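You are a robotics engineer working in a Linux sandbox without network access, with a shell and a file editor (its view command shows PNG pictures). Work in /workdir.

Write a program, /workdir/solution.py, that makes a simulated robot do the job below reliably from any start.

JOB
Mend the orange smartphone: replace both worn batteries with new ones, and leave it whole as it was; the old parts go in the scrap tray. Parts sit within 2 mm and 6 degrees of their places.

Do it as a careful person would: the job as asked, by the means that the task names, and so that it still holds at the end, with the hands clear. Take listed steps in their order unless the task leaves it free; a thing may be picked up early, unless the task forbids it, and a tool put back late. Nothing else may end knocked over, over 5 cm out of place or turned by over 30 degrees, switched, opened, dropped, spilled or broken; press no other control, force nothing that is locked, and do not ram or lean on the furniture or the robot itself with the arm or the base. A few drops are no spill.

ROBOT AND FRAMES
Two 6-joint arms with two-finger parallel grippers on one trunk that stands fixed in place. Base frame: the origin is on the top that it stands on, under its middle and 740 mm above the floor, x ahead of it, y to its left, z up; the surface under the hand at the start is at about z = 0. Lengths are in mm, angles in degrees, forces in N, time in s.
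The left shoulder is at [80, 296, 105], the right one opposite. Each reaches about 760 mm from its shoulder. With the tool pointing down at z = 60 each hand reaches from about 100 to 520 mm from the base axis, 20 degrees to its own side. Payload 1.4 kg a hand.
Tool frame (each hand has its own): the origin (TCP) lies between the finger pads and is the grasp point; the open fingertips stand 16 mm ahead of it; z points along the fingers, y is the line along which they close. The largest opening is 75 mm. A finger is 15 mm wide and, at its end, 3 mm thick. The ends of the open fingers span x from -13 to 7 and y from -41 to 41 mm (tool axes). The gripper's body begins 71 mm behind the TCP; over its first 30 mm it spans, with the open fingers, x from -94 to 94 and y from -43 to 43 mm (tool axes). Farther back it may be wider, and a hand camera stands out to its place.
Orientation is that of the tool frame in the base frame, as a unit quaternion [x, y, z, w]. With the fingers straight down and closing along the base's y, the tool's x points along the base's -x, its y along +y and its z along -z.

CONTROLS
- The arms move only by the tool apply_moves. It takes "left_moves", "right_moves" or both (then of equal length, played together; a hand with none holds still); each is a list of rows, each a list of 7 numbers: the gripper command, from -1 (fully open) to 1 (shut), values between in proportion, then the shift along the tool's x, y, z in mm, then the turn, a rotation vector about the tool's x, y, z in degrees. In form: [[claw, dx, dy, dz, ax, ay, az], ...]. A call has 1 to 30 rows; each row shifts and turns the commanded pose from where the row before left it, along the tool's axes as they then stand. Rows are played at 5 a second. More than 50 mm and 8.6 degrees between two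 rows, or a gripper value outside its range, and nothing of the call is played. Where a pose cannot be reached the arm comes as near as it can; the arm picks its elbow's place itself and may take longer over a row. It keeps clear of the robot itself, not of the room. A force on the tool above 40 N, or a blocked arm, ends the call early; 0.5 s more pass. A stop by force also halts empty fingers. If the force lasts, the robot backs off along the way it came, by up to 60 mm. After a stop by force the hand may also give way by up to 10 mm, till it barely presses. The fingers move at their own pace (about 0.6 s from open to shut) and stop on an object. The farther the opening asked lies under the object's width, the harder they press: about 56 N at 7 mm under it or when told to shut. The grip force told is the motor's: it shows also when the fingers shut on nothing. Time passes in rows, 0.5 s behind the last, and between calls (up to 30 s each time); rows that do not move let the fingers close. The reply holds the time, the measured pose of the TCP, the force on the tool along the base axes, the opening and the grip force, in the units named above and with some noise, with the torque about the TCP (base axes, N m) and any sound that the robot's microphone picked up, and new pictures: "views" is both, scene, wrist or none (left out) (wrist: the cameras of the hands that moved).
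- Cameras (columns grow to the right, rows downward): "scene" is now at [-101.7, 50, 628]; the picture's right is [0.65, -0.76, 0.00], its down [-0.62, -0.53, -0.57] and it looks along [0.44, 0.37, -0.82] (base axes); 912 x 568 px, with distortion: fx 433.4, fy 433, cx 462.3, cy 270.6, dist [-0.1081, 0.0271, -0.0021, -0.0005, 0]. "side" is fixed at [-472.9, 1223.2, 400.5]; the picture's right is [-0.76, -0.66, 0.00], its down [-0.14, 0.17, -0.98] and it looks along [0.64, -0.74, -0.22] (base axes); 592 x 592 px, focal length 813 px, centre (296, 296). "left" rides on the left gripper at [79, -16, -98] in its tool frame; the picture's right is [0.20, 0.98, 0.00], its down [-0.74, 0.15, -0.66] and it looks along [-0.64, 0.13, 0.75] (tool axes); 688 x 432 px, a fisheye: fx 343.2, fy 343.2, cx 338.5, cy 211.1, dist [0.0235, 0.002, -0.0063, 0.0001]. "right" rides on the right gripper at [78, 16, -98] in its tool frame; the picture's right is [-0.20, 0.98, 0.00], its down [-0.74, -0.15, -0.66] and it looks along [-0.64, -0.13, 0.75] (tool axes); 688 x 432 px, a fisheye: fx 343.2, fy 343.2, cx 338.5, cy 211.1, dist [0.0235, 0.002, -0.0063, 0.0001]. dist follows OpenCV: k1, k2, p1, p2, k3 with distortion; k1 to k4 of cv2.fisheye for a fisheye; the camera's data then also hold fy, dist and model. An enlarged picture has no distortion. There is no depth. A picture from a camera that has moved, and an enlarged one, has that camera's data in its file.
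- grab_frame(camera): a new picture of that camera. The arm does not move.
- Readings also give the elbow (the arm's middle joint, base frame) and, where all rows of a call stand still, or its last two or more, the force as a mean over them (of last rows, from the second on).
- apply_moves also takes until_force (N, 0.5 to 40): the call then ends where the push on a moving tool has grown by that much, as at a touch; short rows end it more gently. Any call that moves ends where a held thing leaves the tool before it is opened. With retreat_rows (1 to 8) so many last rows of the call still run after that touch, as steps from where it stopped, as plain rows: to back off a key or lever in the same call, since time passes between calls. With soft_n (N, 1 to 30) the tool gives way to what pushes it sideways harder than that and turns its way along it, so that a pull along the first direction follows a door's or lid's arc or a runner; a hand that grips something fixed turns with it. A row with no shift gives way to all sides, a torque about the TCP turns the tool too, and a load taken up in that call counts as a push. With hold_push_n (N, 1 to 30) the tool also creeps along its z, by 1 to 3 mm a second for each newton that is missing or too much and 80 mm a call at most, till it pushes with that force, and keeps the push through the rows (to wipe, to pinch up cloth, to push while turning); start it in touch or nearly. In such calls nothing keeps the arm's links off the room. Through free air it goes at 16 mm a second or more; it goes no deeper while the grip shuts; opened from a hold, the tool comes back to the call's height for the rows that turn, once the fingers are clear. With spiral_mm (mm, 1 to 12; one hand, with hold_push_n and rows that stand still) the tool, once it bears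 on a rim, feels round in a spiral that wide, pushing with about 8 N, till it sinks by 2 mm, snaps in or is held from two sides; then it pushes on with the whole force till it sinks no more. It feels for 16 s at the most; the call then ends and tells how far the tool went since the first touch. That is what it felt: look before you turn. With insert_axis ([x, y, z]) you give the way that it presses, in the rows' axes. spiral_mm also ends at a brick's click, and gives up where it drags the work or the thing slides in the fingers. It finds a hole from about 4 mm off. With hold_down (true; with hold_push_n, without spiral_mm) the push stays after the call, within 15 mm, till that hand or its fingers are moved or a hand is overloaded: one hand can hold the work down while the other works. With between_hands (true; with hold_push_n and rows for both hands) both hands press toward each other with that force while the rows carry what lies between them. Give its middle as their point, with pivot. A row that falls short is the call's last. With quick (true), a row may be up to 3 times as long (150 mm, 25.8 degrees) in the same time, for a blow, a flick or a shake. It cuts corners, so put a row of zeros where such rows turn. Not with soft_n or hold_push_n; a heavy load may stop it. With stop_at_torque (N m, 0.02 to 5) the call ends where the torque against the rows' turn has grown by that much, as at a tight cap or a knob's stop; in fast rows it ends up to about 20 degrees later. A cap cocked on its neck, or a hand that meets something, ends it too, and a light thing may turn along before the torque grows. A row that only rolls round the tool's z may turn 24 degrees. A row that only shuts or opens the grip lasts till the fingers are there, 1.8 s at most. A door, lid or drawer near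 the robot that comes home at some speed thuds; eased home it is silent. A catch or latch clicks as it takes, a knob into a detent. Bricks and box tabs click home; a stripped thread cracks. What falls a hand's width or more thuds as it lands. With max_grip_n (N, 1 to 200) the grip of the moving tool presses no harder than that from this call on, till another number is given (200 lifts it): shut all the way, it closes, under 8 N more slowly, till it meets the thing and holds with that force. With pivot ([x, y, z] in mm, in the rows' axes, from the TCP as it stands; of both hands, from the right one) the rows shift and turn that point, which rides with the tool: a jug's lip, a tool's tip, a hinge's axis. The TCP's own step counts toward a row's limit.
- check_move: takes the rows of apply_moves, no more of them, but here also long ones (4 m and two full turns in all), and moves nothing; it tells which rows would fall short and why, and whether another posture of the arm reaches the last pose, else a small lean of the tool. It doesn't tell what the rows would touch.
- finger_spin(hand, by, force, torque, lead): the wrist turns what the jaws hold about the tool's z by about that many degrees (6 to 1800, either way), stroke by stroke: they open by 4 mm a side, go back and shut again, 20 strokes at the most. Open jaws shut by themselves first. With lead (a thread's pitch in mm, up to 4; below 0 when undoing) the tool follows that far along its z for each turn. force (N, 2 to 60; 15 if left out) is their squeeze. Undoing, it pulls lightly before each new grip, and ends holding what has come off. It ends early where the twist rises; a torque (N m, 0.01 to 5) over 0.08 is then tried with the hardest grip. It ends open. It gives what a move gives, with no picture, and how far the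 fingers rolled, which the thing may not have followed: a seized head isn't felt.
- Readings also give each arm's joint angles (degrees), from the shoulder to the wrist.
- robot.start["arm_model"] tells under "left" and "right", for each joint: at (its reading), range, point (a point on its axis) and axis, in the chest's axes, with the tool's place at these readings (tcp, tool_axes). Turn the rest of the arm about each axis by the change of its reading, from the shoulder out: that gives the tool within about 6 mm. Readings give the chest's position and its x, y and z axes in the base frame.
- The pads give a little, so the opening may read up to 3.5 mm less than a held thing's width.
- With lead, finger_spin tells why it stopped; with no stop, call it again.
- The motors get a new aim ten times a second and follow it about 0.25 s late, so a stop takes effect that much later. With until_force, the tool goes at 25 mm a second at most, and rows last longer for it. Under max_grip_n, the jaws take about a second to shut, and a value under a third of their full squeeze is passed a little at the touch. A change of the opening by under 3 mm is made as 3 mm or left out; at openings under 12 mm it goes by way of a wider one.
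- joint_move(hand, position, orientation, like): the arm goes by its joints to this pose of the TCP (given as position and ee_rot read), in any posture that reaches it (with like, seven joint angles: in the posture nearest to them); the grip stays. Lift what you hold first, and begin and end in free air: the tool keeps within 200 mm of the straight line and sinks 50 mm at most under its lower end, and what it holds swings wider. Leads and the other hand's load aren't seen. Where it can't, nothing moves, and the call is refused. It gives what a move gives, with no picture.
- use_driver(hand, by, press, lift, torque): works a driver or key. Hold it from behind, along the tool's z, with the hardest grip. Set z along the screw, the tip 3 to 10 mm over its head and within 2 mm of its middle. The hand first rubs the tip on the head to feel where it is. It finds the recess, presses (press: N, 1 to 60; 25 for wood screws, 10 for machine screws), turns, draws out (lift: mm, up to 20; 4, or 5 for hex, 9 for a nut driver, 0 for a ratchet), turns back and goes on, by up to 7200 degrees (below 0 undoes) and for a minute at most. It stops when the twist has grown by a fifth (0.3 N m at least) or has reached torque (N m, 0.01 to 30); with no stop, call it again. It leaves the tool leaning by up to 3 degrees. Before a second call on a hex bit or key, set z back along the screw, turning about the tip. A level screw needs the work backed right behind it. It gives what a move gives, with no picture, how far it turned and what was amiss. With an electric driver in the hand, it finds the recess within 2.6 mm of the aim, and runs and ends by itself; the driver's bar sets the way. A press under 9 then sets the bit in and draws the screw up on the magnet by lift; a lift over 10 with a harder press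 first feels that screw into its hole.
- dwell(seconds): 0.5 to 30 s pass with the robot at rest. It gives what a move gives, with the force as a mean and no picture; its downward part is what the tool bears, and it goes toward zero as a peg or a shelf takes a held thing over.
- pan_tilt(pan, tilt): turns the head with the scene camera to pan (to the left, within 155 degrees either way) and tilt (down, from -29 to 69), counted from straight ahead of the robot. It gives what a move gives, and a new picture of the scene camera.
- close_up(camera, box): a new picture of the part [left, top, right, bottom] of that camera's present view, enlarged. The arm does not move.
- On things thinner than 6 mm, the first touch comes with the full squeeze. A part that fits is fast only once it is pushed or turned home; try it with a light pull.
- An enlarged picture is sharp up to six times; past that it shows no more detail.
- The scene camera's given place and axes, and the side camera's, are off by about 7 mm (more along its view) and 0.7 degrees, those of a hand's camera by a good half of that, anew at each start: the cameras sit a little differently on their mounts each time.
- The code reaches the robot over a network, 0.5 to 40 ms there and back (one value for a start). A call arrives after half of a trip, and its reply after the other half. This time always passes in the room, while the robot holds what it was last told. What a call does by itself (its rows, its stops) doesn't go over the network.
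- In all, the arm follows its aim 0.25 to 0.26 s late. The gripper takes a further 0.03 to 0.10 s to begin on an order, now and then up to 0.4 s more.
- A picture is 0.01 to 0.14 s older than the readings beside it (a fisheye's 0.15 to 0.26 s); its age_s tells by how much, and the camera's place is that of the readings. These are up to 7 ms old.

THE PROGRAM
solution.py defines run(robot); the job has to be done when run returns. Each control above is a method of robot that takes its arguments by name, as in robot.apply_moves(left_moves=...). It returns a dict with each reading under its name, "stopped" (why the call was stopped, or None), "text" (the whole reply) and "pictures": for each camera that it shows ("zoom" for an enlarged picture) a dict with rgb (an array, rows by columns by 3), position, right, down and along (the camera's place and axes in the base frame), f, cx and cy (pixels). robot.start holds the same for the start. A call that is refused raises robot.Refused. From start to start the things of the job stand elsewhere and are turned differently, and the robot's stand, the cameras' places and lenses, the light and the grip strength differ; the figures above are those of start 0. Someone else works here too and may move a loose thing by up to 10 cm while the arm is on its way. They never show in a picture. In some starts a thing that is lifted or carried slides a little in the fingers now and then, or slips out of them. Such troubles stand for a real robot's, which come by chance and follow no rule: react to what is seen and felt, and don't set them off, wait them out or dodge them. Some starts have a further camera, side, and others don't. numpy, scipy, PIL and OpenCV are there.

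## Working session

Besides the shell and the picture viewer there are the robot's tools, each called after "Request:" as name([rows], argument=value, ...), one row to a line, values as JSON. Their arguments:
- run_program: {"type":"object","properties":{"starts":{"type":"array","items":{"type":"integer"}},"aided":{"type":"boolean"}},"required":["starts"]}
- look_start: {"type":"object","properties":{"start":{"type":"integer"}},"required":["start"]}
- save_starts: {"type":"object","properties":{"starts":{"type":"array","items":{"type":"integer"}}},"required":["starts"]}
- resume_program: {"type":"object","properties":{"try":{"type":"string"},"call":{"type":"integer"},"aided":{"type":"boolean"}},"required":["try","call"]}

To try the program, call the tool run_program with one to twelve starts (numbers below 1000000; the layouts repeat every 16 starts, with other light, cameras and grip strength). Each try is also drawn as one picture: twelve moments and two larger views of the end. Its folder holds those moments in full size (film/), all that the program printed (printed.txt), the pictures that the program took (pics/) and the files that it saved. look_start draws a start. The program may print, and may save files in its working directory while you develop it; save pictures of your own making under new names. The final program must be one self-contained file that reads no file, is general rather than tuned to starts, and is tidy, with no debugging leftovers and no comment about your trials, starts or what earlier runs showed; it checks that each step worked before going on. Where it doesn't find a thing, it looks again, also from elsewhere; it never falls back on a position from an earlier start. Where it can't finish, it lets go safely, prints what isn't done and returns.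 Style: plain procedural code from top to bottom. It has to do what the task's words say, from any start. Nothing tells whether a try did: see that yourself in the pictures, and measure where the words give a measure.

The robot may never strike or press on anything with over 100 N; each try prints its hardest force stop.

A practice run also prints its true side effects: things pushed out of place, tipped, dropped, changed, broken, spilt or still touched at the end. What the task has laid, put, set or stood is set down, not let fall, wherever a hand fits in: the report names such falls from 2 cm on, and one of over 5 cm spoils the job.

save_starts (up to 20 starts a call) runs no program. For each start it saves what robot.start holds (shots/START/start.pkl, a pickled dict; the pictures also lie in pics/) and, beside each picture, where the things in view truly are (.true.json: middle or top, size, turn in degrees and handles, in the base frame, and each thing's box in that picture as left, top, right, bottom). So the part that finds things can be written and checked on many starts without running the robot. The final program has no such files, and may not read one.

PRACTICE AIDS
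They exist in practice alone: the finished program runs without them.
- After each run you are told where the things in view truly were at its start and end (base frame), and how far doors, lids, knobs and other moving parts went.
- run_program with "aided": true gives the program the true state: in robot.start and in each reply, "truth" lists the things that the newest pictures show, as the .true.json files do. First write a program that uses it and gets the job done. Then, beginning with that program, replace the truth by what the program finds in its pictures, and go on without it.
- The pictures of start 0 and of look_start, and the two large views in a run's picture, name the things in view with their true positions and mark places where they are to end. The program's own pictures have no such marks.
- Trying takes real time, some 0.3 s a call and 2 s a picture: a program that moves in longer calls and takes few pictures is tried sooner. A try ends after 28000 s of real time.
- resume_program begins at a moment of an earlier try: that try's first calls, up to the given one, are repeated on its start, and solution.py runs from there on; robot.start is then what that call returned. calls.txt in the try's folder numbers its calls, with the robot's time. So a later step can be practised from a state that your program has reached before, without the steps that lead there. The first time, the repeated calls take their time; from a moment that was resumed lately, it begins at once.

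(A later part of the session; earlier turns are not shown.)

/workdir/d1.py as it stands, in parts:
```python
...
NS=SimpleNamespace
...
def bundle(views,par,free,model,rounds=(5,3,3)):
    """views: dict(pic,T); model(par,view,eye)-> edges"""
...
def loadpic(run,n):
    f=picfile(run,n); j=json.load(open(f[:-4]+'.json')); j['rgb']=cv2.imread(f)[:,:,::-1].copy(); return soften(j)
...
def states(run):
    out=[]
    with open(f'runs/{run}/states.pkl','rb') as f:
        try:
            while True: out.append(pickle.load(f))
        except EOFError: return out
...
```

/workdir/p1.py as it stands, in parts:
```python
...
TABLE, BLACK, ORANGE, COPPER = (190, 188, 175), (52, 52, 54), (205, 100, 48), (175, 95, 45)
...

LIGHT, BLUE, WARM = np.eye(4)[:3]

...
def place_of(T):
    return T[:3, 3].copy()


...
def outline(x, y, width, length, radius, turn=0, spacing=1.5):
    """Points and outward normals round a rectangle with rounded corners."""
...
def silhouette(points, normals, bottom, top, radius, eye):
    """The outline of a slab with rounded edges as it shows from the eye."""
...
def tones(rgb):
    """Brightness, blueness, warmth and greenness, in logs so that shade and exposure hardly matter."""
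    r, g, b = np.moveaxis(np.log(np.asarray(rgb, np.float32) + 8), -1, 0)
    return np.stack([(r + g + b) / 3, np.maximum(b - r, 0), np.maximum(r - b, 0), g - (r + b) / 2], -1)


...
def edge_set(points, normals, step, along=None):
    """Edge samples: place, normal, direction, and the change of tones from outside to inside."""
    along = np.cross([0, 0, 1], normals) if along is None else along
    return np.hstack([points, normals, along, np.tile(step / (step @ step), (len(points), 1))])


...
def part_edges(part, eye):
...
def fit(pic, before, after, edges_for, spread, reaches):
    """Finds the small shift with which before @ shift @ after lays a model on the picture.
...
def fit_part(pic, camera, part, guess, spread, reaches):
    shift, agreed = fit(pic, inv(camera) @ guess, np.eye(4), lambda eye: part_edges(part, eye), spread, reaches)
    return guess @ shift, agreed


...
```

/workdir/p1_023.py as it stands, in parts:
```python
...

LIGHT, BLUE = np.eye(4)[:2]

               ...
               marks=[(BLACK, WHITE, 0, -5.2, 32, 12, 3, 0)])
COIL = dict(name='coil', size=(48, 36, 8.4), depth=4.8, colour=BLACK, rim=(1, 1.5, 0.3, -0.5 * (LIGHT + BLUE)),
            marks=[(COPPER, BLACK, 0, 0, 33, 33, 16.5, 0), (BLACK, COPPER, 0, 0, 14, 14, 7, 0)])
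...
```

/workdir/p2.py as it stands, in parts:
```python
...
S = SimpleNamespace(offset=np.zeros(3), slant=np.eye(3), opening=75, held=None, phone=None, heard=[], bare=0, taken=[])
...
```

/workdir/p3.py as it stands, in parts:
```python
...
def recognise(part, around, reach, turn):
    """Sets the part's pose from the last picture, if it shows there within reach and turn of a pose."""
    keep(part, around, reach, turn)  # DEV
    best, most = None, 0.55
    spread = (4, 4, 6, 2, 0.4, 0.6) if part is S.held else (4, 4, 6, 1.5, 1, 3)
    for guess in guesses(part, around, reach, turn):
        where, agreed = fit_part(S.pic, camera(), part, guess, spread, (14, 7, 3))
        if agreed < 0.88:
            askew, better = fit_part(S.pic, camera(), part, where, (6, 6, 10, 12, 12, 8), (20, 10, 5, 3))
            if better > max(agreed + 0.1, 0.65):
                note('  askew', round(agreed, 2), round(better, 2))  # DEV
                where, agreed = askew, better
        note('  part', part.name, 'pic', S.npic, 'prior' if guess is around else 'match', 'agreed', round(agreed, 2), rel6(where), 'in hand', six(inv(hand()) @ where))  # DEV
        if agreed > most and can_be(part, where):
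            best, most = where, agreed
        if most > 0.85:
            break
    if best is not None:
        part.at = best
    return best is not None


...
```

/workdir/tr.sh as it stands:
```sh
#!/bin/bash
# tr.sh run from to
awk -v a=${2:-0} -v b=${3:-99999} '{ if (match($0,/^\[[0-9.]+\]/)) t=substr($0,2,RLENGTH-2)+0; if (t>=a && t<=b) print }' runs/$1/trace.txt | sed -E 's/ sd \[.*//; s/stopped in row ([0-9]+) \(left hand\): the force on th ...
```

```bash
cd /workdir && cp p1.py p1_try.py && cat > t35.py <<'EOF'
from d1 import *
import os, p1_023 as old
part=NS(**{**old.COIL,'rim':(1,1.5,0.3,-(LIGHT+BLUE+WARM)/3)})
views=[]
for run in [r for r in sorted(os.listdir('runs')) if r[:3] in ('020','021','023')]:
    for st in states(run):
        if st['name']=='coil' and st['turn']<100 and not (abs((inv(st['phone'])@st['around'])[:2,3])<(45,85)).all():
            pic=loadpic(run,st['n']); sp=(4,4,6,1.5,1,3)
            A,a=old.fit_part(pic,st['camera'],part,st['around'],sp,(14,7,3))
            f,g,m,_=old.fit.dbg
            T=inv(st['camera'])@A
            e=old.part_edges(part,place_of(inv(T))); r=np.full(len(e),np.nan); r[g]=m
            near=(e[:,1]<-17.3); far=e[:,1]>17.3
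            if len(views)%8==0: print(run,st['n'],st['held'],round(a,2),'eye',place_of(inv(T)),'near',np.nanmedian(r[near]).round(2),g[near].mean().round(2),'far',np.nanmedian(r[far]).round(2),g[far].mean().round(2))
            views.append(dict(pic=pic,T=T))
def model(par,v,eye):
    p=NS(**{**old.COIL,'size':(48,par['L'],8.4),'rim':(1,par['h'],0.3,-(LIGHT+BLUE+WARM)/3),'marks':[(COPPER,BLACK,0,par['y'],33,33,16.5,0),(BLACK,COPPER,0,par['y'],par['d'],par['d'],7,0)]})
    sets=[edge_set(*outline(0,par['y'],33,33,16.5),tones(COPPER)-tones(BLACK))]
    P,N=outline(0,0,14,14,7); P=P*par['d']/14+(0,par['y'],0); sets.append(edge_set(P,N,tones(BLACK)-tones(COPPER)))
    P,N=outline(0,0,48,36,0); c=abs(N[:,1])>.5; P=P[c]*(1,par['L']/36,1)
    sets.append(edge_set(*silhouette(P,N[c],-par['h'],0,.3,eye),-(LIGHT+BLUE+WARM)/3))
    return np.vstack(sets)
print(len(views))
par=dict(L=36,h=1.5,y=0,d=14); bundle(views[::2],par,['L','h','d'],model)
par=dict(L=36,h=1.5,y=0,d=14); bundle(views[::2],par,['L','h','d','y'],model)
EOF
python t35.py
```

```text
020_start1 24 False 0.8 eye [ 19.72 -76.41 120.25] near nan 0.0 far 0.08 1.0
020_start2 69 False 0.8 eye [ 12.59 -69.63 141.34] near -2.59 0.19 far 0.08 1.0
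020_start4 138 False 0.96 eye [ 15.51 -78.82 114.72] near 0.12 0.84 far 0.07 1.0
020_start5 78 True 0.89 eye [ 19.06 -74.09 104.56] near 0.27 0.94 far 0.07 1.0
020_start7 18 False 0.8 eye [ 13.89 -69.2  112.77] near nan 0.0 far 0.07 1.0
020_start8 75 False 0.8 eye [ 18.58 -83.16 119.5 ] near nan 0.0 far 0.09 1.0
021_start10 21 False 0.8 eye [ 16.95 -69.61 116.08] near nan 0.0 far 0.03 1.0
021_start11 119 False 0.78 eye [ 12.78 -73.31 107.73] near -0.96 0.03 far 0.09 1.0
021_start4 73 False 0.97 eye [ 15.63 -78.58 147.95] near 0.03 0.87 far 0.05 1.0
023_start13 99 True 0.96 eye [ 17.52 -81.93 116.24] near 0.22 0.97 far 0.04 1.0
023_start15 123 False 0.03 eye [ 20.83 -79.44 141.55] near 1.21 0.19 far nan 0.0
85
L=35.71(0.02) h=1.40(0.03) d=13.82(0.01) | med 0.16 inl 0.96
L=38.97(0.11) h=-4.88(0.22) d=13.82(0.01) y=1.63(0.05) | med 0.18 inl 0.95/workdir/t35.py:14: RuntimeWarning: All-NaN slice encountered
  if len(views)%8==0: print(run,st['n'],st['held'],round(a,2),'eye',place_of(inv(T)),'near',np.nanmedian(r[near]).round(2),g[near].mean().round(2),'far',np.nanmedian(r[far]).round(2),g[far].mean().round(2))
```

```bash
cd /workdir && cp p1_023.py p1.py && python - <<'EOF'
s=open('p1.py').read()
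def rep(a,b):
    global s
    assert s.count(a)==1,a
    s=s.replace(a,b)
rep("LIGHT, BLUE = np.eye(4)[:2]","LIGHT, BLUE, WARM = np.eye(4)[:3]")
rep("rim=(1, 1.5, 0.3, -0.5 * (LIGHT + BLUE))","rim=(1, 1.5, 0.3, -(LIGHT + BLUE + WARM) / 3)")
open('p1.py','w').write(s)
s=open('p3.py').read()
rep("(4, 4, 6, 2, 0.4, 0.6) if part is S.held","(4, 4, 6, 0.4, 0.4, 0.6) if part is S.held")
open('p3.py','w').write(s)
EOF
./tr.sh 023_start15 153 230 | grep "part coil\|askew\|steer\|TOUCH" | sed -E 's/ F \[[^]]*\]//; s/in hand.*//; s/ err \[[^]]*\]//' | cut -c1-130 | awk '{ if ($0 ~ /agreed 0\.[0-3]/) n++; else print } END {print n, "poor"}'; ./tr.sh 023_start15 305 360 | grep "steer\|max_grip\|TOUCH\|prior" | sed -E 's/ F \[[^]]*\]//; s/in hand.*//; s/ err \[[^]]*\]//' | cut -c1-130
```

```text
[160.6] part coil pic 28 match agreed 0.41 [-35.38 -12.94 21.54 20.93 -21.69 -80.41] 
[178.8] part coil pic 30 match agreed 0.53 [-33.99 -9.45 19.16 0.64 2.12 -167.48] 
[178.8] part coil pic 30 match agreed 0.48 [-35.74 -10.64 24.45 0.42 1.17 -164.97] 
[183.8] askew 0.42 0.68
[183.8] part coil pic 31 match agreed 0.68 [-36.22 -11.26 23.72 11.57 -24.92 13.] 
[192.6] askew 0.29 0.78
[192.6] part coil pic 32 prior agreed 0.78 [-35.8 -13.26 21.1 2.15 -38.22 6.79] 
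[192.6] askew 0.27 0.77
[192.6] part coil pic 32 match agreed 0.77 [-35.78 -13.28 21.15 2.13 -38.23 6.83] 
[197.8] part coil pic 33 prior agreed 0.72 [-35.78 -12.73 20.87 2.48 -38.17 7.15] 
[197.8] part coil pic 33 match agreed 0.72 [-35.78 -12.73 20.87 2.48 -38.17 7.15] 
[197.8] steer 0 [0.8 1.85 10.82 -0.51 0.11 -0.13]
[200.8] part coil pic 34 prior agreed 0.73 [-35.83 -12.63 20.93 2.49 -38.19 7.3] 
[200.8] part coil pic 34 match agreed 0.73 [-35.83 -12.63 20.93 2.49 -38.19 7.3] 
[200.8] steer 1 [1.16 -0.56 0.73 -0.54 0.16 -0.12]
[202.8] move 7 {uf8} TOUCH@7 w 59.8 hand [-35.6 -12.05 20.77 2.74 -38.12 7.36] 
[203.8] part coil pic 35 prior agreed 0.7 [-35.52 -12.3 20.64 2.74 -38.16 7.36] 
[203.8] part coil pic 35 match agreed 0.7 [-35.52 -12.3 20.64 2.74 -38.16 7.36] 
[203.8] steer 0 [0.67 0.48 3.78 -0.2 0.13 0.02]
[206.3] move 9 {uf8} TOUCH@9 w 59.8 hand [-34.28 -12.31 20.92 2.61 -38.12 7.32] 
[207.4] part coil pic 36 prior agreed 0.72 [-35.51 -12.28 20.65 2.61 -38.15 7.15] 
[207.4] part coil pic 36 match agreed 0.72 [-35.51 -12.28 20.65 2.61 -38.15 7.15] 
[207.4] steer 1 [1.32 -0.23 3.34 -0. -0. 0.17]
[209.8] move 9 {uf8} TOUCH@9 w 59.8 hand [-32.22 -11.81 21. 2.9 -38.33 6.91] 
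[210.8] part coil pic 37 prior agreed 0.72 [-35.47 -12.26 20.6 2.56 -38.07 7.34] 
[210.8] part coil pic 37 match agreed 0.72 [-35.47 -12.26 20.6 2.56 -38.07 7.34] 
[210.8] steer 2 [3.06 -0.04 2.14 0.2 -0.29 -0.33]
[213.3] move 9 {uf8} TOUCH@9 w 59.8 hand [-33.15 -11.94 21.07 2.54 -37.85 7.5] 
[214.3] part coil pic 38 prior agreed 0.71 [-35.49 -12.36 20.77 2.63 -38.16 7.] 
[214.3] part coil pic 38 match agreed 0.71 [-35.49 -12.36 20.77 2.63 -38.16 7.] 
[214.3] steer 3 [2.03 0.3 2.49 0.1 0.31 0.5]
[216.7] move 9 {uf8} TOUCH@9 w 59.8 hand [-34.14 -11.82 21.22 2.56 -38.19 7.1] 
[217.7] part coil pic 39 prior agreed 0.7 [-35.53 -12.35 20.74 2.59 -38.18 7.12] 
[217.7] part coil pic 39 match agreed 0.7 [-35.53 -12.35 20.74 2.59 -38.18 7.12] 
[217.7] steer 4 [1.27 -0.03 3.24 -0.08 0.02 0.03]
[220.2] move 9 {uf8} TOUCH@9 w 59.8 hand [-33.77 -11.43 20.97 2.75 -38.26 7.05] 
[221.2] part coil pic 40 prior agreed 0.72 [-35.55 -12.39 20.76 2.49 -38.12 7.11] 
[221.2] part coil pic 40 match agreed 0.72 [-35.55 -12.39 20.76 2.49 -38.12 7.11] 
[221.2] steer 5 [2.03 0.7 2.66 0.12 -0.13 -0.11]
[223.6] move 9 {uf8} TOUCH@9 w 59.8 hand [-33.87 -12.93 21. 2.55 -38.29 7.12] 
[224.7] part coil pic 41 prior agreed 0.73 [-35.53 -12.37 20.74 2.42 -37.98 7.31] 
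[224.7] part coil pic 41 match agreed 0.73 [-35.53 -12.37 20.74 2.42 -37.98 7.31] 
[224.7] steer 6 [1.4 -0.97 3.13 -0.01 -0.22 -0.18]
[227.1] move 9 {uf8} TOUCH@9 w 59.8 hand [-33.39 -13.09 21.13 2.56 -38.11 7.13] 
[228.1] part coil pic 42 prior agreed 0.74 [-35.5 -12.33 20.7 2.44 -38.05 6.99] 
[228.1] part coil pic 42 match agreed 0.74 [-35.5 -12.33 20.7 2.44 -38.05 6.99] 
[228.1] steer 7 [2.01 -1.09 2.59 -0.03 0.06 0.12]
15 poor
[307.7] part worn battery pic 54 prior agreed 0.92 [-0.26 -26.25 28.45 -0.88 0.47 0.03] 
[307.7] steer 0 [0.51 -1.34 -0.09 -0.02 -0.57 -0.1]
[310.7] part worn battery pic 55 prior agreed 0.92 [-0.25 -26.39 28.71 -0.85 0.21 -0.12] 
[310.7] steer 0 [1.59 -0.68 1.49 -0.24 0.18 -0.]
[313.9] part worn battery pic 56 prior agreed 0.92 [-0.19 -26.46 28.82 -1.01 0.18 -0.1] 
[313.9] steer 1 [-0.27 -0.78 0.98 -0.14 0.19 -0.14]
[317.1] part worn battery pic 57 prior agreed 0.93 [-0.26 -26.41 28.82 -0.99 0.2 0.14] 
[317.1] steer 2 [-0.44 -0.03 1. 0.05 0.14 -0.23]
[320.4] part worn battery pic 58 prior agreed 0.93 [-0.19 -26.69 29.26 -1.11 -0.19 -0.02] 
[320.4] steer 3 [0.15 0.26 -1.07 0.25 0.15 0.24]
[324.0] part worn battery pic 59 prior agreed 0.93 [-0.23 -26.5 28.93 -1.08 0.2 0.12] 
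[324.0] steer 4 [-0.5 -0.31 1.06 0.16 -0.19 0.02]
[327.2] part worn battery pic 60 prior agreed 0.93 [-0.27 -26.41 28.8 -1.01 0.1 0.06] 
[327.2] steer 5 [-0.04 0.09 -0.72 0. 0.01 -0.05]
[332.8] move 1 {'max_grip_n': 22} w 42.5 hand [0.37 -22.16 25.5 -1.01 0.11 0.] 
[334.1] move 1 {'max_grip_n': 22} w 46.5 hand [1.93 -21.55 24.99 -1.16 -0.54 -0.01] 
[337.7] part worn battery pic 61 prior agreed 0.93 [-0.29 -26.35 28.62 -1.1 0.05 0.06] 
[338.5] move 1 {'max_grip_n': 22} w 45.3 hand [0.35 -22.84 55.13 0.26 -0.49 0.5] 
[341.6] part worn battery pic 62 prior agreed 0.93 [-0.32 -26.21 28.4 -0.96 0.43 0.18] 
[341.6] steer 0 [0.9 -2.12 2.44 0.46 -0.25 -0.28]
[344.6] part worn battery pic 63 prior agreed 0.92 [-0.27 -26.44 28.85 -0.99 0.18 0.13] 
[344.6] steer 0 [-0.32 0.01 1.02 0.16 0.11 -0.23]
[348.0] part worn battery pic 64 prior agreed 0.92 [-0.22 -26.57 29.13 -1.19 -0.13 -0.02] 
[348.0] steer 1 [-0.37 0.87 -0.97 0.18 0.08 0.35]
[351.4] part worn battery pic 65 prior agreed 0.93 [-0.24 -26.49 28.92 -1.09 0.22 0.16] 
[351.4] steer 2 [-0.58 0.13 1.07 -0.11 -0.31 0.08]
[354.8] part worn battery pic 66 prior agreed 0.93 [-0.29 -26.38 28.71 -0.88 0.33 0.13] 
[354.8] steer 3 [0.68 -1.36 1.32 -0.36 -0.26 -0.21]
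[358.0] part worn battery pic 67 prior agreed 0.92 [-0.25 -26.42 28.83 -0.94 0.22 0.13] 
[358.0] steer 4 [-0.14 -0.52 0.92 -0.12 0.27 -0.12]
[359.4] move 1 {'max_grip_n': 22} w 39.1 hand [0.13 -22.85 26.3 -1.39 0.32 -0.01] 
```

```bash
cd /workdir && cat mk.sh && wc -l p1.py p2.py p3.py dv.py && cat dv.py && cat sm.sh
```

```text
#!/bin/bash
cat "$@" > solution.py
  282 p1.py
  180 p2.py
  435 p3.py
   28 dv.py
  925 total


np.set_printoptions(precision=2, suppress=True, linewidth=220)
TRACE = []
S.npic = 0
def six(T): return np.r_[place_of(T), turn_of(T)]
def rel6(T): return six(inv(S.phone) @ T) if S.phone is not None else six(T)
def dif6(A, B): return np.r_[place_of(A) - place_of(B), turn_of(A @ inv(B))]
def sound():
    return [l for l in S.reply['text'].replace('. ', '\n').split('\n') if 'ound' in l or 'click' in l or 'thud' in l or 'heard' in l] or ''
def note(*a):
    with open('trace.txt', 'a') as f: print(f"[{S.reply['clock']}]", *a, file=f)
def keep(part, around, reach, turn):
    import pickle
    with open('states.pkl', 'ab') as f: pickle.dump(dict(n=S.npic, name=part.name, camera=camera(), hand=hand(), phone=S.phone, around=around, reach=reach, turn=turn, held=S.held is part, mount=S.mount, width=S.width), f)
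DROPS = set()
DROP_TEST = 8
def drop_test(part):
    key = (id(part), over_phone(part.at))
    if DROP_TEST and key not in DROPS and over_phone(part.at):
        DROPS.add(key)
        rng = np.random.default_rng(int(S.reply['clock'] * 10))
        follow(line(hand(), hand() @ pose((*rng.choice([-1,1],2)*rng.uniform(.6*DROP_TEST, DROP_TEST, 2), 0)), 10))
        note('DROPTEST', part.name)
        held, S.held = S.held, None
        set_fingers(part.size[0] + 5)
        S.held = held
        set_fingers(0)
#!/bin/bash
# summary of runs: sm.sh 020
for d in runs/$1_start*; do r=$(basename $d); echo "== $r: snaps $(grep -c "^\[.*move.*heard.*snap" $d/trace.txt) pops $(grep -c "^\[.*move.*heard.*pop" $d/trace.txt) pics $(grep -o 'pic [0-9]*' $d/trace.txt | tail -1) inserts $(grep -c 'MISS' $d/trace.txt)"; ./tr.sh $r | grep "SETBACK\|LOST\|SLIP" | cut -c1-120; done
```

```bash
cd /workdir && cat p1.py
```

```text
from contextlib import suppress
from itertools import combinations_with_replacement
from types import SimpleNamespace

import cv2
import numpy as np
from numpy.linalg import inv, norm
from scipy.spatial.transform import Rotation

# ---------------------------------------------------------------- the things

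TABLE, BLACK, ORANGE, COPPER = (190, 188, 175), (52, 52, 54), (205, 100, 48), (175, 95, 45)
WHITE, METAL, RED = (195, 193, 180), (175, 175, 168), (170, 45, 45)
CELL_BLUE, CELL_YELLOW, DULL, DULL_YELLOW = (45, 72, 120), (130, 112, 50), (135, 128, 105), (130, 115, 52)

LIGHT, BLUE, WARM = np.eye(4)[:3]

# A part's frame lies in the middle of its top; the fingers close along its x.
# A mark is (colour, colour under it, x, y, width, length, corner radius, turn).
# A rim is (axis, height, edge radius, change of tones) of the sides that stand out from what lies behind them.
COVER = dict(name='cover', size=(58, 132, 10), depth=6.5, colour=ORANGE, rim=None,
             marks=[(BLACK, ORANGE, 0, -14, 40, 78, 5, 0), (BLACK, ORANGE, 0, 51, 38, 20, 4, 0)])
SPEAKER = dict(name='speaker', size=(48, 26, 8.4), depth=4.8, colour=WHITE, rim=None,
               marks=[(BLACK, WHITE, 0, -5.2, 32, 12, 3, 0)])
COIL = dict(name='coil', size=(48, 36, 8.4), depth=4.8, colour=BLACK, rim=(1, 1.5, 0.3, -(LIGHT + BLUE + WARM) / 3),
            marks=[(COPPER, BLACK, 0, 0, 33, 33, 16.5, 0), (BLACK, COPPER, 0, 0, 14, 14, 7, 0)])
SHIELD = dict(name='shield', size=(48, 30, 8.4), depth=4.8, colour=METAL, rim=None,
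              marks=[(RED, METAL, 0, 9.5, 40, 7, 0, 0)]
              + [(BLACK, METAL, x, y, 2.3, 2.3, 1.15, 0) for x in (-14, 0, 14) for y in (-9, -2)])
WORN_CELL = dict(name='worn battery', size=(40, 30, 7), depth=3, colour=DULL, rim=None,
                 marks=[(DULL_YELLOW, DULL, 14.83, 0, 7.65, 27.3, 0, 0)]
                 + [(RED, DULL, -3.6, 0, 30, 2, 0, turn) for turn in (-41.5, 41.5)])
NEW_CELL = dict(name='new battery', size=(40, 30, 7), depth=3, colour=CELL_BLUE, rim=(0, 7, 1, 0.6 * BLUE),
                marks=[(CELL_YELLOW, CELL_BLUE, 14.83, 0, 7.65, 27.3, 0, 0)])


# ---------------------------------------------------------------- geometry

def pose(place=(0, 0, 0), turn=(0, 0, 0)):
    T = np.eye(4)
    T[:3, :3] = Rotation.from_rotvec(turn, degrees=True).as_matrix()
    T[:3, 3] = place
    return T


def level(place, yaw):
    return pose(place, (0, 0, yaw))


def place_of(T):
    return T[:3, 3].copy()


def turn_of(T):
    return Rotation.from_matrix(T[:3, :3]).as_rotvec(degrees=True)


def yaw_of(T):
    return np.degrees(np.arctan2(T[1, 0], T[0, 0]))


def tilt_of(T):
    return np.degrees(np.arccos(np.clip(T[2, 2], -1, 1)))


def wrap(angle):
    return (angle + 180) % 360 - 180


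def apply(T, points):
    return np.asarray(points, float) @ T[:3, :3].T + T[:3, 3]


def outline(x, y, width, length, radius, turn=0, spacing=1.5):
    """Points and outward normals round a rectangle with rounded corners."""
    points, normals = [], []
    half = np.array([width, length, 0]) / 2
    for quarter in range(4):
        out, along = level((0, 0, 0), 90 * quarter)[:3, :2].T
        straight = abs(along) @ half - max(radius, 1)
        count = round(2 * straight / spacing)
        for i in range(count):
            normals.append(out)
            points.append(out * half + along * straight * ((2 * i + 1) / count - 1))
        count = max(round(radius * np.pi / 2 / spacing), 2) if radius > 1 else 0
        for i in range(count):
            angle = (i + 0.5) / count * np.pi / 2
            normals.append(out * np.cos(angle) + along * np.sin(angle))
            points.append((out + along) * (half - radius) + radius * normals[-1])
    T = level((x, y, 0), turn)
    return apply(T, points), np.array(normals) @ T[:3, :3].T


def silhouette(points, normals, bottom, top, radius, eye):
    """The outline of a slab with rounded edges as it shows from the eye."""
    points = points - radius * normals
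    faces_eye = np.sum((eye - points) * normals, 1) > radius
    points[:, 2] = np.where(faces_eye, bottom + radius, top - radius)
    out = np.cross(np.cross([0, 0, 1], normals), eye - points)
    out *= (np.sign(np.sum(out * normals, 1)) / norm(out, axis=1))[:, None]
    return points + radius * out, normals


# ---------------------------------------------------------------- pictures

def camera_pose(pic):
    T = pose(pic['position'])
    T[:3, :3] = Rotation.from_matrix(np.array([pic['right'], pic['down'], pic['along']]).T).as_matrix()
    return T


def pixels(pic, points):
    """Where points, given in the camera's frame, show in its picture."""
    xy = points[..., :2] / np.maximum(points[..., 2:], 1)
    if pic.get('model') == 'radial':
        r2 = np.minimum(np.sum(xy * xy, -1, keepdims=True), 4)
        xy = xy * (1 + pic['dist'][0] * r2 + pic['dist'][1] * r2 ** 2)
    return xy * pic['f'] + [pic['cx'], pic['cy']]


def tones(rgb):
    """Brightness, blueness, warmth and greenness, in logs so that shade and exposure hardly matter."""
    r, g, b = np.moveaxis(np.log(np.asarray(rgb, np.float32) + 8), -1, 0)
    return np.stack([(r + g + b) / 3, np.maximum(b - r, 0), np.maximum(r - b, 0), g - (r + b) / 2], -1)


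def top_view(pic, camera, plane, reach, scale=1.0):
    """The picture as seen square on a plane; columns run along the plane's x, rows along its y."""
    steps = np.arange(-round(reach * scale), round(reach * scale) + 1) / scale
    x, y = np.meshgrid(steps, steps)
    at = pixels(pic, apply(inv(camera) @ plane, np.dstack([x, y, 0 * x]))).astype(np.float32)
    return cv2.remap(pic['soft'], at[..., 0], at[..., 1], cv2.INTER_LINEAR, borderValue=TABLE)


def soften(pic):
    return dict(pic, soft=cv2.GaussianBlur(pic['rgb'].astype(np.float32), (0, 0), 0.7))


def edge_set(points, normals, step, along=None):
    """Edge samples: place, normal, direction, and the change of tones from outside to inside."""
    along = np.cross([0, 0, 1], normals) if along is None else along
    return np.hstack([points, normals, along, np.tile(step / (step @ step), (len(points), 1))])


def plate_edges(eye):
    """The blue clamp plate and its sliding jaw, in the phone's frame."""
    plate = silhouette(*outline(0, 0, 84, 200.2, 0, spacing=3), 4.6, 8.9, 1.9, eye)
    points, normals = silhouette(*outline(0, -73.5, 34.75, 11.9, 0), 19.2, 21.2, 0.5, eye)
    free = normals[:, 1] < 0.5
    return np.vstack([edge_set(*plate, 0.7 * BLUE), edge_set(points[free], normals[free], 0.7 * LIGHT - 0.5 * BLUE)])


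def part_edges(part, eye):
    sets = [edge_set(*outline(*shape), tones(colour) - tones(under)) for colour, under, *shape in part.marks]
    if part.rim:
        axis, height, radius, step = part.rim
        points, normals = outline(0, 0, *part.size[:2], 0)
        clear = abs(normals[:, axis]) > 0.5
        sets.append(edge_set(*silhouette(points[clear], normals[clear], -height, 0, radius, eye), step))
    return np.vstack(sets)


def finger_edges(opening):
    """The lower edges of the pads and the outer edges of the fingertips, in the tool's frame."""
    sets, along = [], np.linspace(0, 1, 12)[:, None]
    for side in (-1, 1):
        for start, run, normal in (((5, opening / 2, 16), (-9, 0, 0), -1), ((7, opening / 2 + 3.04, 14), (0, 2.16, -12), 1)):
            start, run = np.array([start, run]) * [1, side, 1]
            sets.append(edge_set(start + along * run, np.tile([0, normal * side, 0], (12, 1)), -LIGHT,
                                 np.tile(run / norm(run), (12, 1))))
    return np.vstack(sets)


def find_edges(pic, seen_from, edges, reach):
    """Looks across each edge sample, up to reach pixels, for its change of tones."""
    points, normals, along, steps = np.split(edges, [3, 6, 9], 1)
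    at = pixels(pic, apply(seen_from, points))
    along = pixels(pic, apply(seen_from, points + 0.1 * along)) - at
    along /= norm(along, axis=1)[:, None]
    across = along[:, ::-1] * [1, -1]
    across *= np.sign(np.sum(across * (pixels(pic, apply(seen_from, points + 0.1 * normals)) - at), 1))[:, None]
    offsets = np.arange(-reach - 4, reach + 5)
    colours = 0
    for aside in (-1.5, 0, 1.5):
        line = (at[:, None] + offsets[:, None] * across[:, None] + aside * along[:, None]).astype(np.float32)
        colours += cv2.remap(pic['soft'], line[..., 0], line[..., 1], cv2.INTER_LINEAR, borderMode=cv2.BORDER_REPLICATE) / 3
    height = np.sum(tones(colours) * steps[:, None], 2)
    drop = np.lib.stride_tricks.sliding_window_view(height, 9, 1) @ [0, 0.3, 0.4, 0.3, 0, -0.3, -0.4, -0.3, 0]
    best = np.argmax(drop * (1 - 0.4 * (offsets[4:-4] / reach) ** 2), 1)
    rows = np.arange(len(edges))
    window = colours[rows[:, None], best[:, None] + np.arange(9)]
    outside = window[:, -2:].mean(1, keepdims=True)
    change = window[:, :2].mean(1, keepdims=True) - outside
    inside_share = np.sum((window[:, 1:-1] - outside) * change, 2) / np.maximum(np.sum(change ** 2, 2), 1)
    found = at + (offsets[best + 4] - 3.5 + np.clip(inside_share, 0, 1).sum(1))[:, None] * across
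    in_view = (found > 4).all(1) & (found < np.array(pic['rgb'].shape[1::-1]) - 5).all(1)
    return found, across, in_view & (drop[rows, best] > 0.35)


def fit(pic, before, after, edges_for, spread, reaches):
    """Finds the small shift with which before @ shift @ after lays a model on the picture.

    Returns the shift and the share of the model's edges that then agree with the picture."""
    x, spread = np.zeros(6), np.array(spread, float)
    for reach in reaches:
        seen_from = before @ pose(x[:3], x[3:]) @ after
        edges = edges_for(place_of(inv(seen_from)))
        found, across, good = find_edges(pic, seen_from, edges, reach)

        def misses(v):
            at = pixels(pic, apply(before @ pose(v[:3], v[3:]) @ after, edges[good, :3]))
            return np.sum((at - found[good]) * across[good], 1)

        for i in range(8):
            miss = misses(x)
            slope = np.array([misses(x + 1e-3 * unit) - miss for unit in np.eye(6)]) / 1e-3
            weighted = slope / (1 + (miss / max(reach * 0.65 ** i, 1)) ** 2) ** 2
            x = x - np.linalg.solve(weighted @ slope.T + np.diag(spread ** -2), weighted @ miss + x / spread ** 2)
    fit.dbg = (found, good, misses(x), np.sqrt(np.diag(inv(weighted @ slope.T + np.diag(spread ** -2)))))  # DEV
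    return pose(x[:3], x[3:]), np.sum(abs(misses(x)) < 1.2) / len(edges)


def fit_part(pic, camera, part, guess, spread, reaches):
    shift, agreed = fit(pic, inv(camera) @ guess, np.eye(4), lambda eye: part_edges(part, eye), spread, reaches)
    return guess @ shift, agreed


def coloured_area(pic, camera, around, reach, is_colour, size):
    """Pose of the patch of a colour, whole or in two pieces, that best fits a size; its x runs along its length."""
    mask = is_colour(*np.moveaxis(tones(top_view(pic, camera, around, reach)), -1, 0)).astype(np.uint8)
    mask = cv2.morphologyEx(mask, cv2.MORPH_OPEN, np.ones((3, 3), np.uint8))
    pieces = [c for c in cv2.findContours(mask, cv2.RETR_EXTERNAL, cv2.CHAIN_APPROX_SIMPLE)[0] if cv2.contourArea(c) > 350]
    best, least = None, 35
    for pair in combinations_with_replacement(pieces, 2):
        middle, sides, angle = cv2.minAreaRect(np.vstack(pair))
        miss = abs(max(sides) - size[0]) + abs(min(sides) - size[1])
        if miss < least:
            yaw = (angle + 90 * (sides[0] < sides[1]) + 90) % 180 - 90
            best, least = around @ level((*(np.array(middle) - reach), 0), yaw), miss
    return best


def is_red(light, blue, warm, green):
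    return (warm > 0.6) & (green < -0.25)


def is_green(light, blue, warm, green):
    return (green > 0.3) & (blue < 0.7) & (warm < 0.3)


def template(part):
    """The part's top, painted at one pixel to the millimetre."""
    half = np.array(part.size[:2]) // 2 - 1
    image = np.full((*(4 * (2 * half[::-1] + 1)), 3), part.colour, np.float32)
    for colour, _, *shape in part.marks:
        corners = (outline(*shape, spacing=0.3)[0][:, :2] + half) * 4 + 1.5
        cv2.fillPoly(image, [np.round(corners).astype(np.int32)], colour)
    return tones(cv2.GaussianBlur(cv2.resize(image, None, fx=0.25, fy=0.25, interpolation=cv2.INTER_AREA), (0, 0), 0.8))


def matches(pic, camera, part, around, reach, turn):
    """Likeness and pose of the places that look most like the part, within reach and turn of a pose."""
    wanted = template(part)
    margin = max(wanted.shape) // 2
    found = []
    for yaw in sorted(np.arange(-turn, turn + 1, 6), key=abs):
        plane = around @ pose(turn=(0, 0, yaw))
        view = tones(cv2.GaussianBlur(top_view(pic, camera, plane, reach + margin), (0, 0), 0.6))
        product = cv2.matchTemplate(view, wanted - wanted.mean((0, 1)), cv2.TM_CCORR)
        area = wanted.shape[1::-1]
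        cut = tuple(slice(n // 2, -(n // 2)) for n in wanted.shape[:2])
        variance = (cv2.blur(view ** 2, area) - cv2.blur(view, area) ** 2).sum(2)[cut]
        likeness = 2 * product / np.prod(area) / (variance + wanted.var((0, 1)).sum())
        for _ in range(3):
            _, best, _, at = cv2.minMaxLoc(likeness)
            found.append((best, plane @ pose((*(np.array(at) - np.array(likeness.shape[::-1]) // 2), 0))))
            cv2.circle(likeness, at, 20, -1, -1)
    kept = []
    for best, where in sorted(found, key=lambda match: -match[0]):
        if best > 0.45 and all(norm(place_of(where) - place_of(other)) > 20 for _, other in kept):
            kept.append((best, where))
    return kept[:4]
```

```bash
cd /workdir && cat p2.py
```

```text
# ---------------------------------------------------------------- the arm

# The hand's frame lies between the fingertips, z up, x along the closing line; the camera looks along its y.
TIP = pose((0.75, 0, 16), np.array([180, -180, 0]) / np.sqrt(2))
NEAR_VIEW, WIDE_VIEW = [180, 0, 500, 320], [128, 0, 560, 432]
CARRY, MOST_ROLL = 48, 114
S = SimpleNamespace(offset=np.zeros(3), slant=np.eye(3), opening=75, held=None, phone=None, heard=[], bare=0, taken=[])


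class Setback(Exception):
    """A step did not work, and may be tried again."""


class Blocked(Exception):
    """The arm has met something in what should be free air."""


def remember(reply):
    """Takes in a reply's readings and sounds, and notices when the held part is gone."""
    S.read = pose(reply['left_position'], Rotation.from_quat(reply['left_ee_rot']).as_rotvec(degrees=True)) @ TIP
    S.width = reply['left_gripper_width']
    S.reply = reply
    S.heard += [sound for line in reply['text'].splitlines() if line.startswith('heard') for sound in ('snap', 'pop') if sound in line]
    if S.held and S.width < S.held.size[0] - 6:
        note('SLIP', reply['text'], rel6(hand()))  # DEV
        part, S.held = S.held, None
        part.at = hand() @ S.grip
        part.at[2, 3] = 34 if over_phone(part.at) else part.size[2] + 3
        raise Setback(f'the {part.name} has slipped out')


def polar(place):
    """Distance and direction of a place from the arm's upright axis."""
    x, y = place[:2] - S.axis
    return np.hypot(x, y), np.degrees(np.arctan2(y, x))


def from_polar(radius, direction, height):
    return np.r_[S.axis + apply(level((0, 0, 0), direction), (radius, 0, 0))[:2], height]


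def over_phone(T):
    return S.phone is not None and (abs(place_of(inv(S.phone) @ T)[:2]) < (45, 85)).all()


def slant_at(T):
    """The error of the read orientation, which turns with the arm."""
    swing = level((0, 0, 0), polar(place_of(T))[1])[:3, :3]
    return swing @ S.slant @ swing.T


def hand():
    """Where the hand truly is: the reading, put right by what the camera last showed."""
    T = pose(place_of(S.read) + S.offset)
    T[:3, :3] = slant_at(S.read) @ S.read[:3, :3]
    return T


def as_read(T):
    read = pose(place_of(T) - S.offset)
    read[:3, :3] = slant_at(read).T @ T[:3, :3]
    return read


def correct_hand(T):
    swing = level((0, 0, 0), polar(place_of(S.read))[1])[:3, :3]
    S.offset = place_of(T) - place_of(S.read)
    S.slant = swing.T @ T[:3, :3] @ S.read[:3, :3].T @ swing


def shifted(T, by):
    return pose(by) @ T


def follow(path, **options):
    """Plays one row for each hand pose of the path, and tells why it was stopped, if it was."""
    tools = [S.read @ inv(TIP)] + [as_read(T) @ inv(TIP) for T in path]
    steps = [inv(a) @ b for a, b in zip(tools, tools[1:])]
    rows = [[float(v) for v in (1 - S.opening / 37.5, *place_of(step), *turn_of(step))] for step in steps]
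    for first in range(0, len(rows), 30):
        remember(S.robot.apply_moves(left_moves=rows[first:first + 30], **options))
        note('move', len(rows), options, S.reply['stopped'], 'F', S.reply['left_wrist_force'], 'w', S.width, 'hand', rel6(hand()), 'err', dif6(hand(), path[-1]), sound())  # DEV
        if S.reply['stopped']:
            break
    return S.reply['stopped']


def set_fingers(opening):
    S.opening = min(opening, 75)
    follow([hand()], max_grip_n=22)


def line(start, goal, stride):
    turn = turn_of(inv(start) @ goal)
    shift = place_of(goal) - place_of(start)
    count = int(max(norm(shift) / stride, norm(turn) / 6)) + 1
    return [shifted(start, shift * i / count) @ pose(turn=turn * i / count) for i in range(1, count + 1)]


def move_up(by, stride, **options):
    return follow(line(hand(), shifted(hand(), (0, 0, by)), stride), **options)


def rise(height=CARRY):
    for _ in range(3):
        if hand()[2, 3] < height - 4:
            move_up(height - hand()[2, 3], 8)


def hop(goal, straight):
    """Comes down on a goal afresh and always by the same way, since the joints stick in small moves."""
    start = hand()
    aside = (place_of(start) - place_of(goal)) * [1, 1, 0]
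    if norm(aside) < 1.5:
        goal = shifted(goal, 0.35 * aside)
    above = shifted(goal, straight)
    clear = shifted(start, (0, 0, max(above[2, 3] + 4 - start[2, 3], 0)))
    top = shifted(above, apply(level((0, 0, 8), polar(place_of(goal))[1]), (0, -3, 0)))
    way = line(start, clear, 5) + line(clear, top, 5) + line(top, above, 4.6) + line(above, shifted(goal, (0, 0, -2)), 4.6)
    follow(way + [goal], until_force=8)


def within_reach(T):
    """Leans a hand pose outward where the wrist could not bend far enough to point straight down."""
    radius, direction = polar(place_of(T))
    for lean in np.arange(0, 40, 1.0):
        wrist = np.array([radius - 18, T[2, 3] - 105]) + 256 * np.array([-np.sin(np.radians(lean)), np.cos(np.radians(lean))])
        span = norm(wrist)
        bend = np.arccos(np.clip((span ** 2 + 252 ** 2 - 264 ** 2) / (2 * span * 252), -1, 1))
        if np.degrees(np.arctan2(wrist[1], wrist[0]) - bend) - lean < 5:
            break
    leaning = pose(turn=apply(level((0, 0, 0), direction), (0, -lean, 0))) @ T
    leaning[:3, 3] = T[:3, 3]
    return leaning


def roll_of(T):
    """The angle of the last wrist joint for a hand pose."""
    return wrap(yaw_of(T) + 90 - polar(place_of(T))[1])


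def swing(goal):
    """Moves the hand on an arc about the arm's axis, so that it stays within its reach and its roll."""
    start = hand()
    a, b = (np.array([*polar(place_of(T)), T[2, 3], roll_of(T)]) for T in (start, goal))
    count = int(max(abs(b - a) / [25, min(1400 / max(a[0], b[0]), 6), 25, 12])) + 1
    corners = [start]
    for i in range(1, count):
        radius, direction, height, roll = a + (b - a) * i / count
        corners.append(within_reach(level(from_polar(radius, direction, height), roll + direction - 90)))
    corners.append(goal)
    if follow([T for here, there in zip(corners, corners[1:]) for T in line(here, there, 40)]):
        raise Blocked('the arm was stopped on its way')


def look(box=NEAR_VIEW):
    """Takes a picture with the hand's camera, once the arm has come to rest."""
    remember(S.robot.dwell(seconds=0.5))
    S.pic = soften(S.robot.close_up(camera='left', box=box)['pictures']['zoom'])
    S.npic += 1  # DEV


def camera():
    return hand() @ S.mount


def see_plate():
    """Puts the hand's pose right from the clamp plate in the last picture."""
    best, most = None, 0.18
    for along in (0, -7, 7):
        guess = shifted(hand(), (0, along, 0))
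        shift, agreed = fit(S.pic, inv(S.mount), inv(guess) @ S.phone, plate_edges, (2, 2, 2, 0.4, 0.4, 0.4), (20, 8, 4))
        if agreed > most:
            best, most = guess @ inv(shift), agreed + 0.02
    note('plate pic', S.npic, round(most, 2), 'jump', None if best is None else dif6(best, hand()))  # DEV
    if best is not None:
        correct_hand(best)
    return best is not None
```

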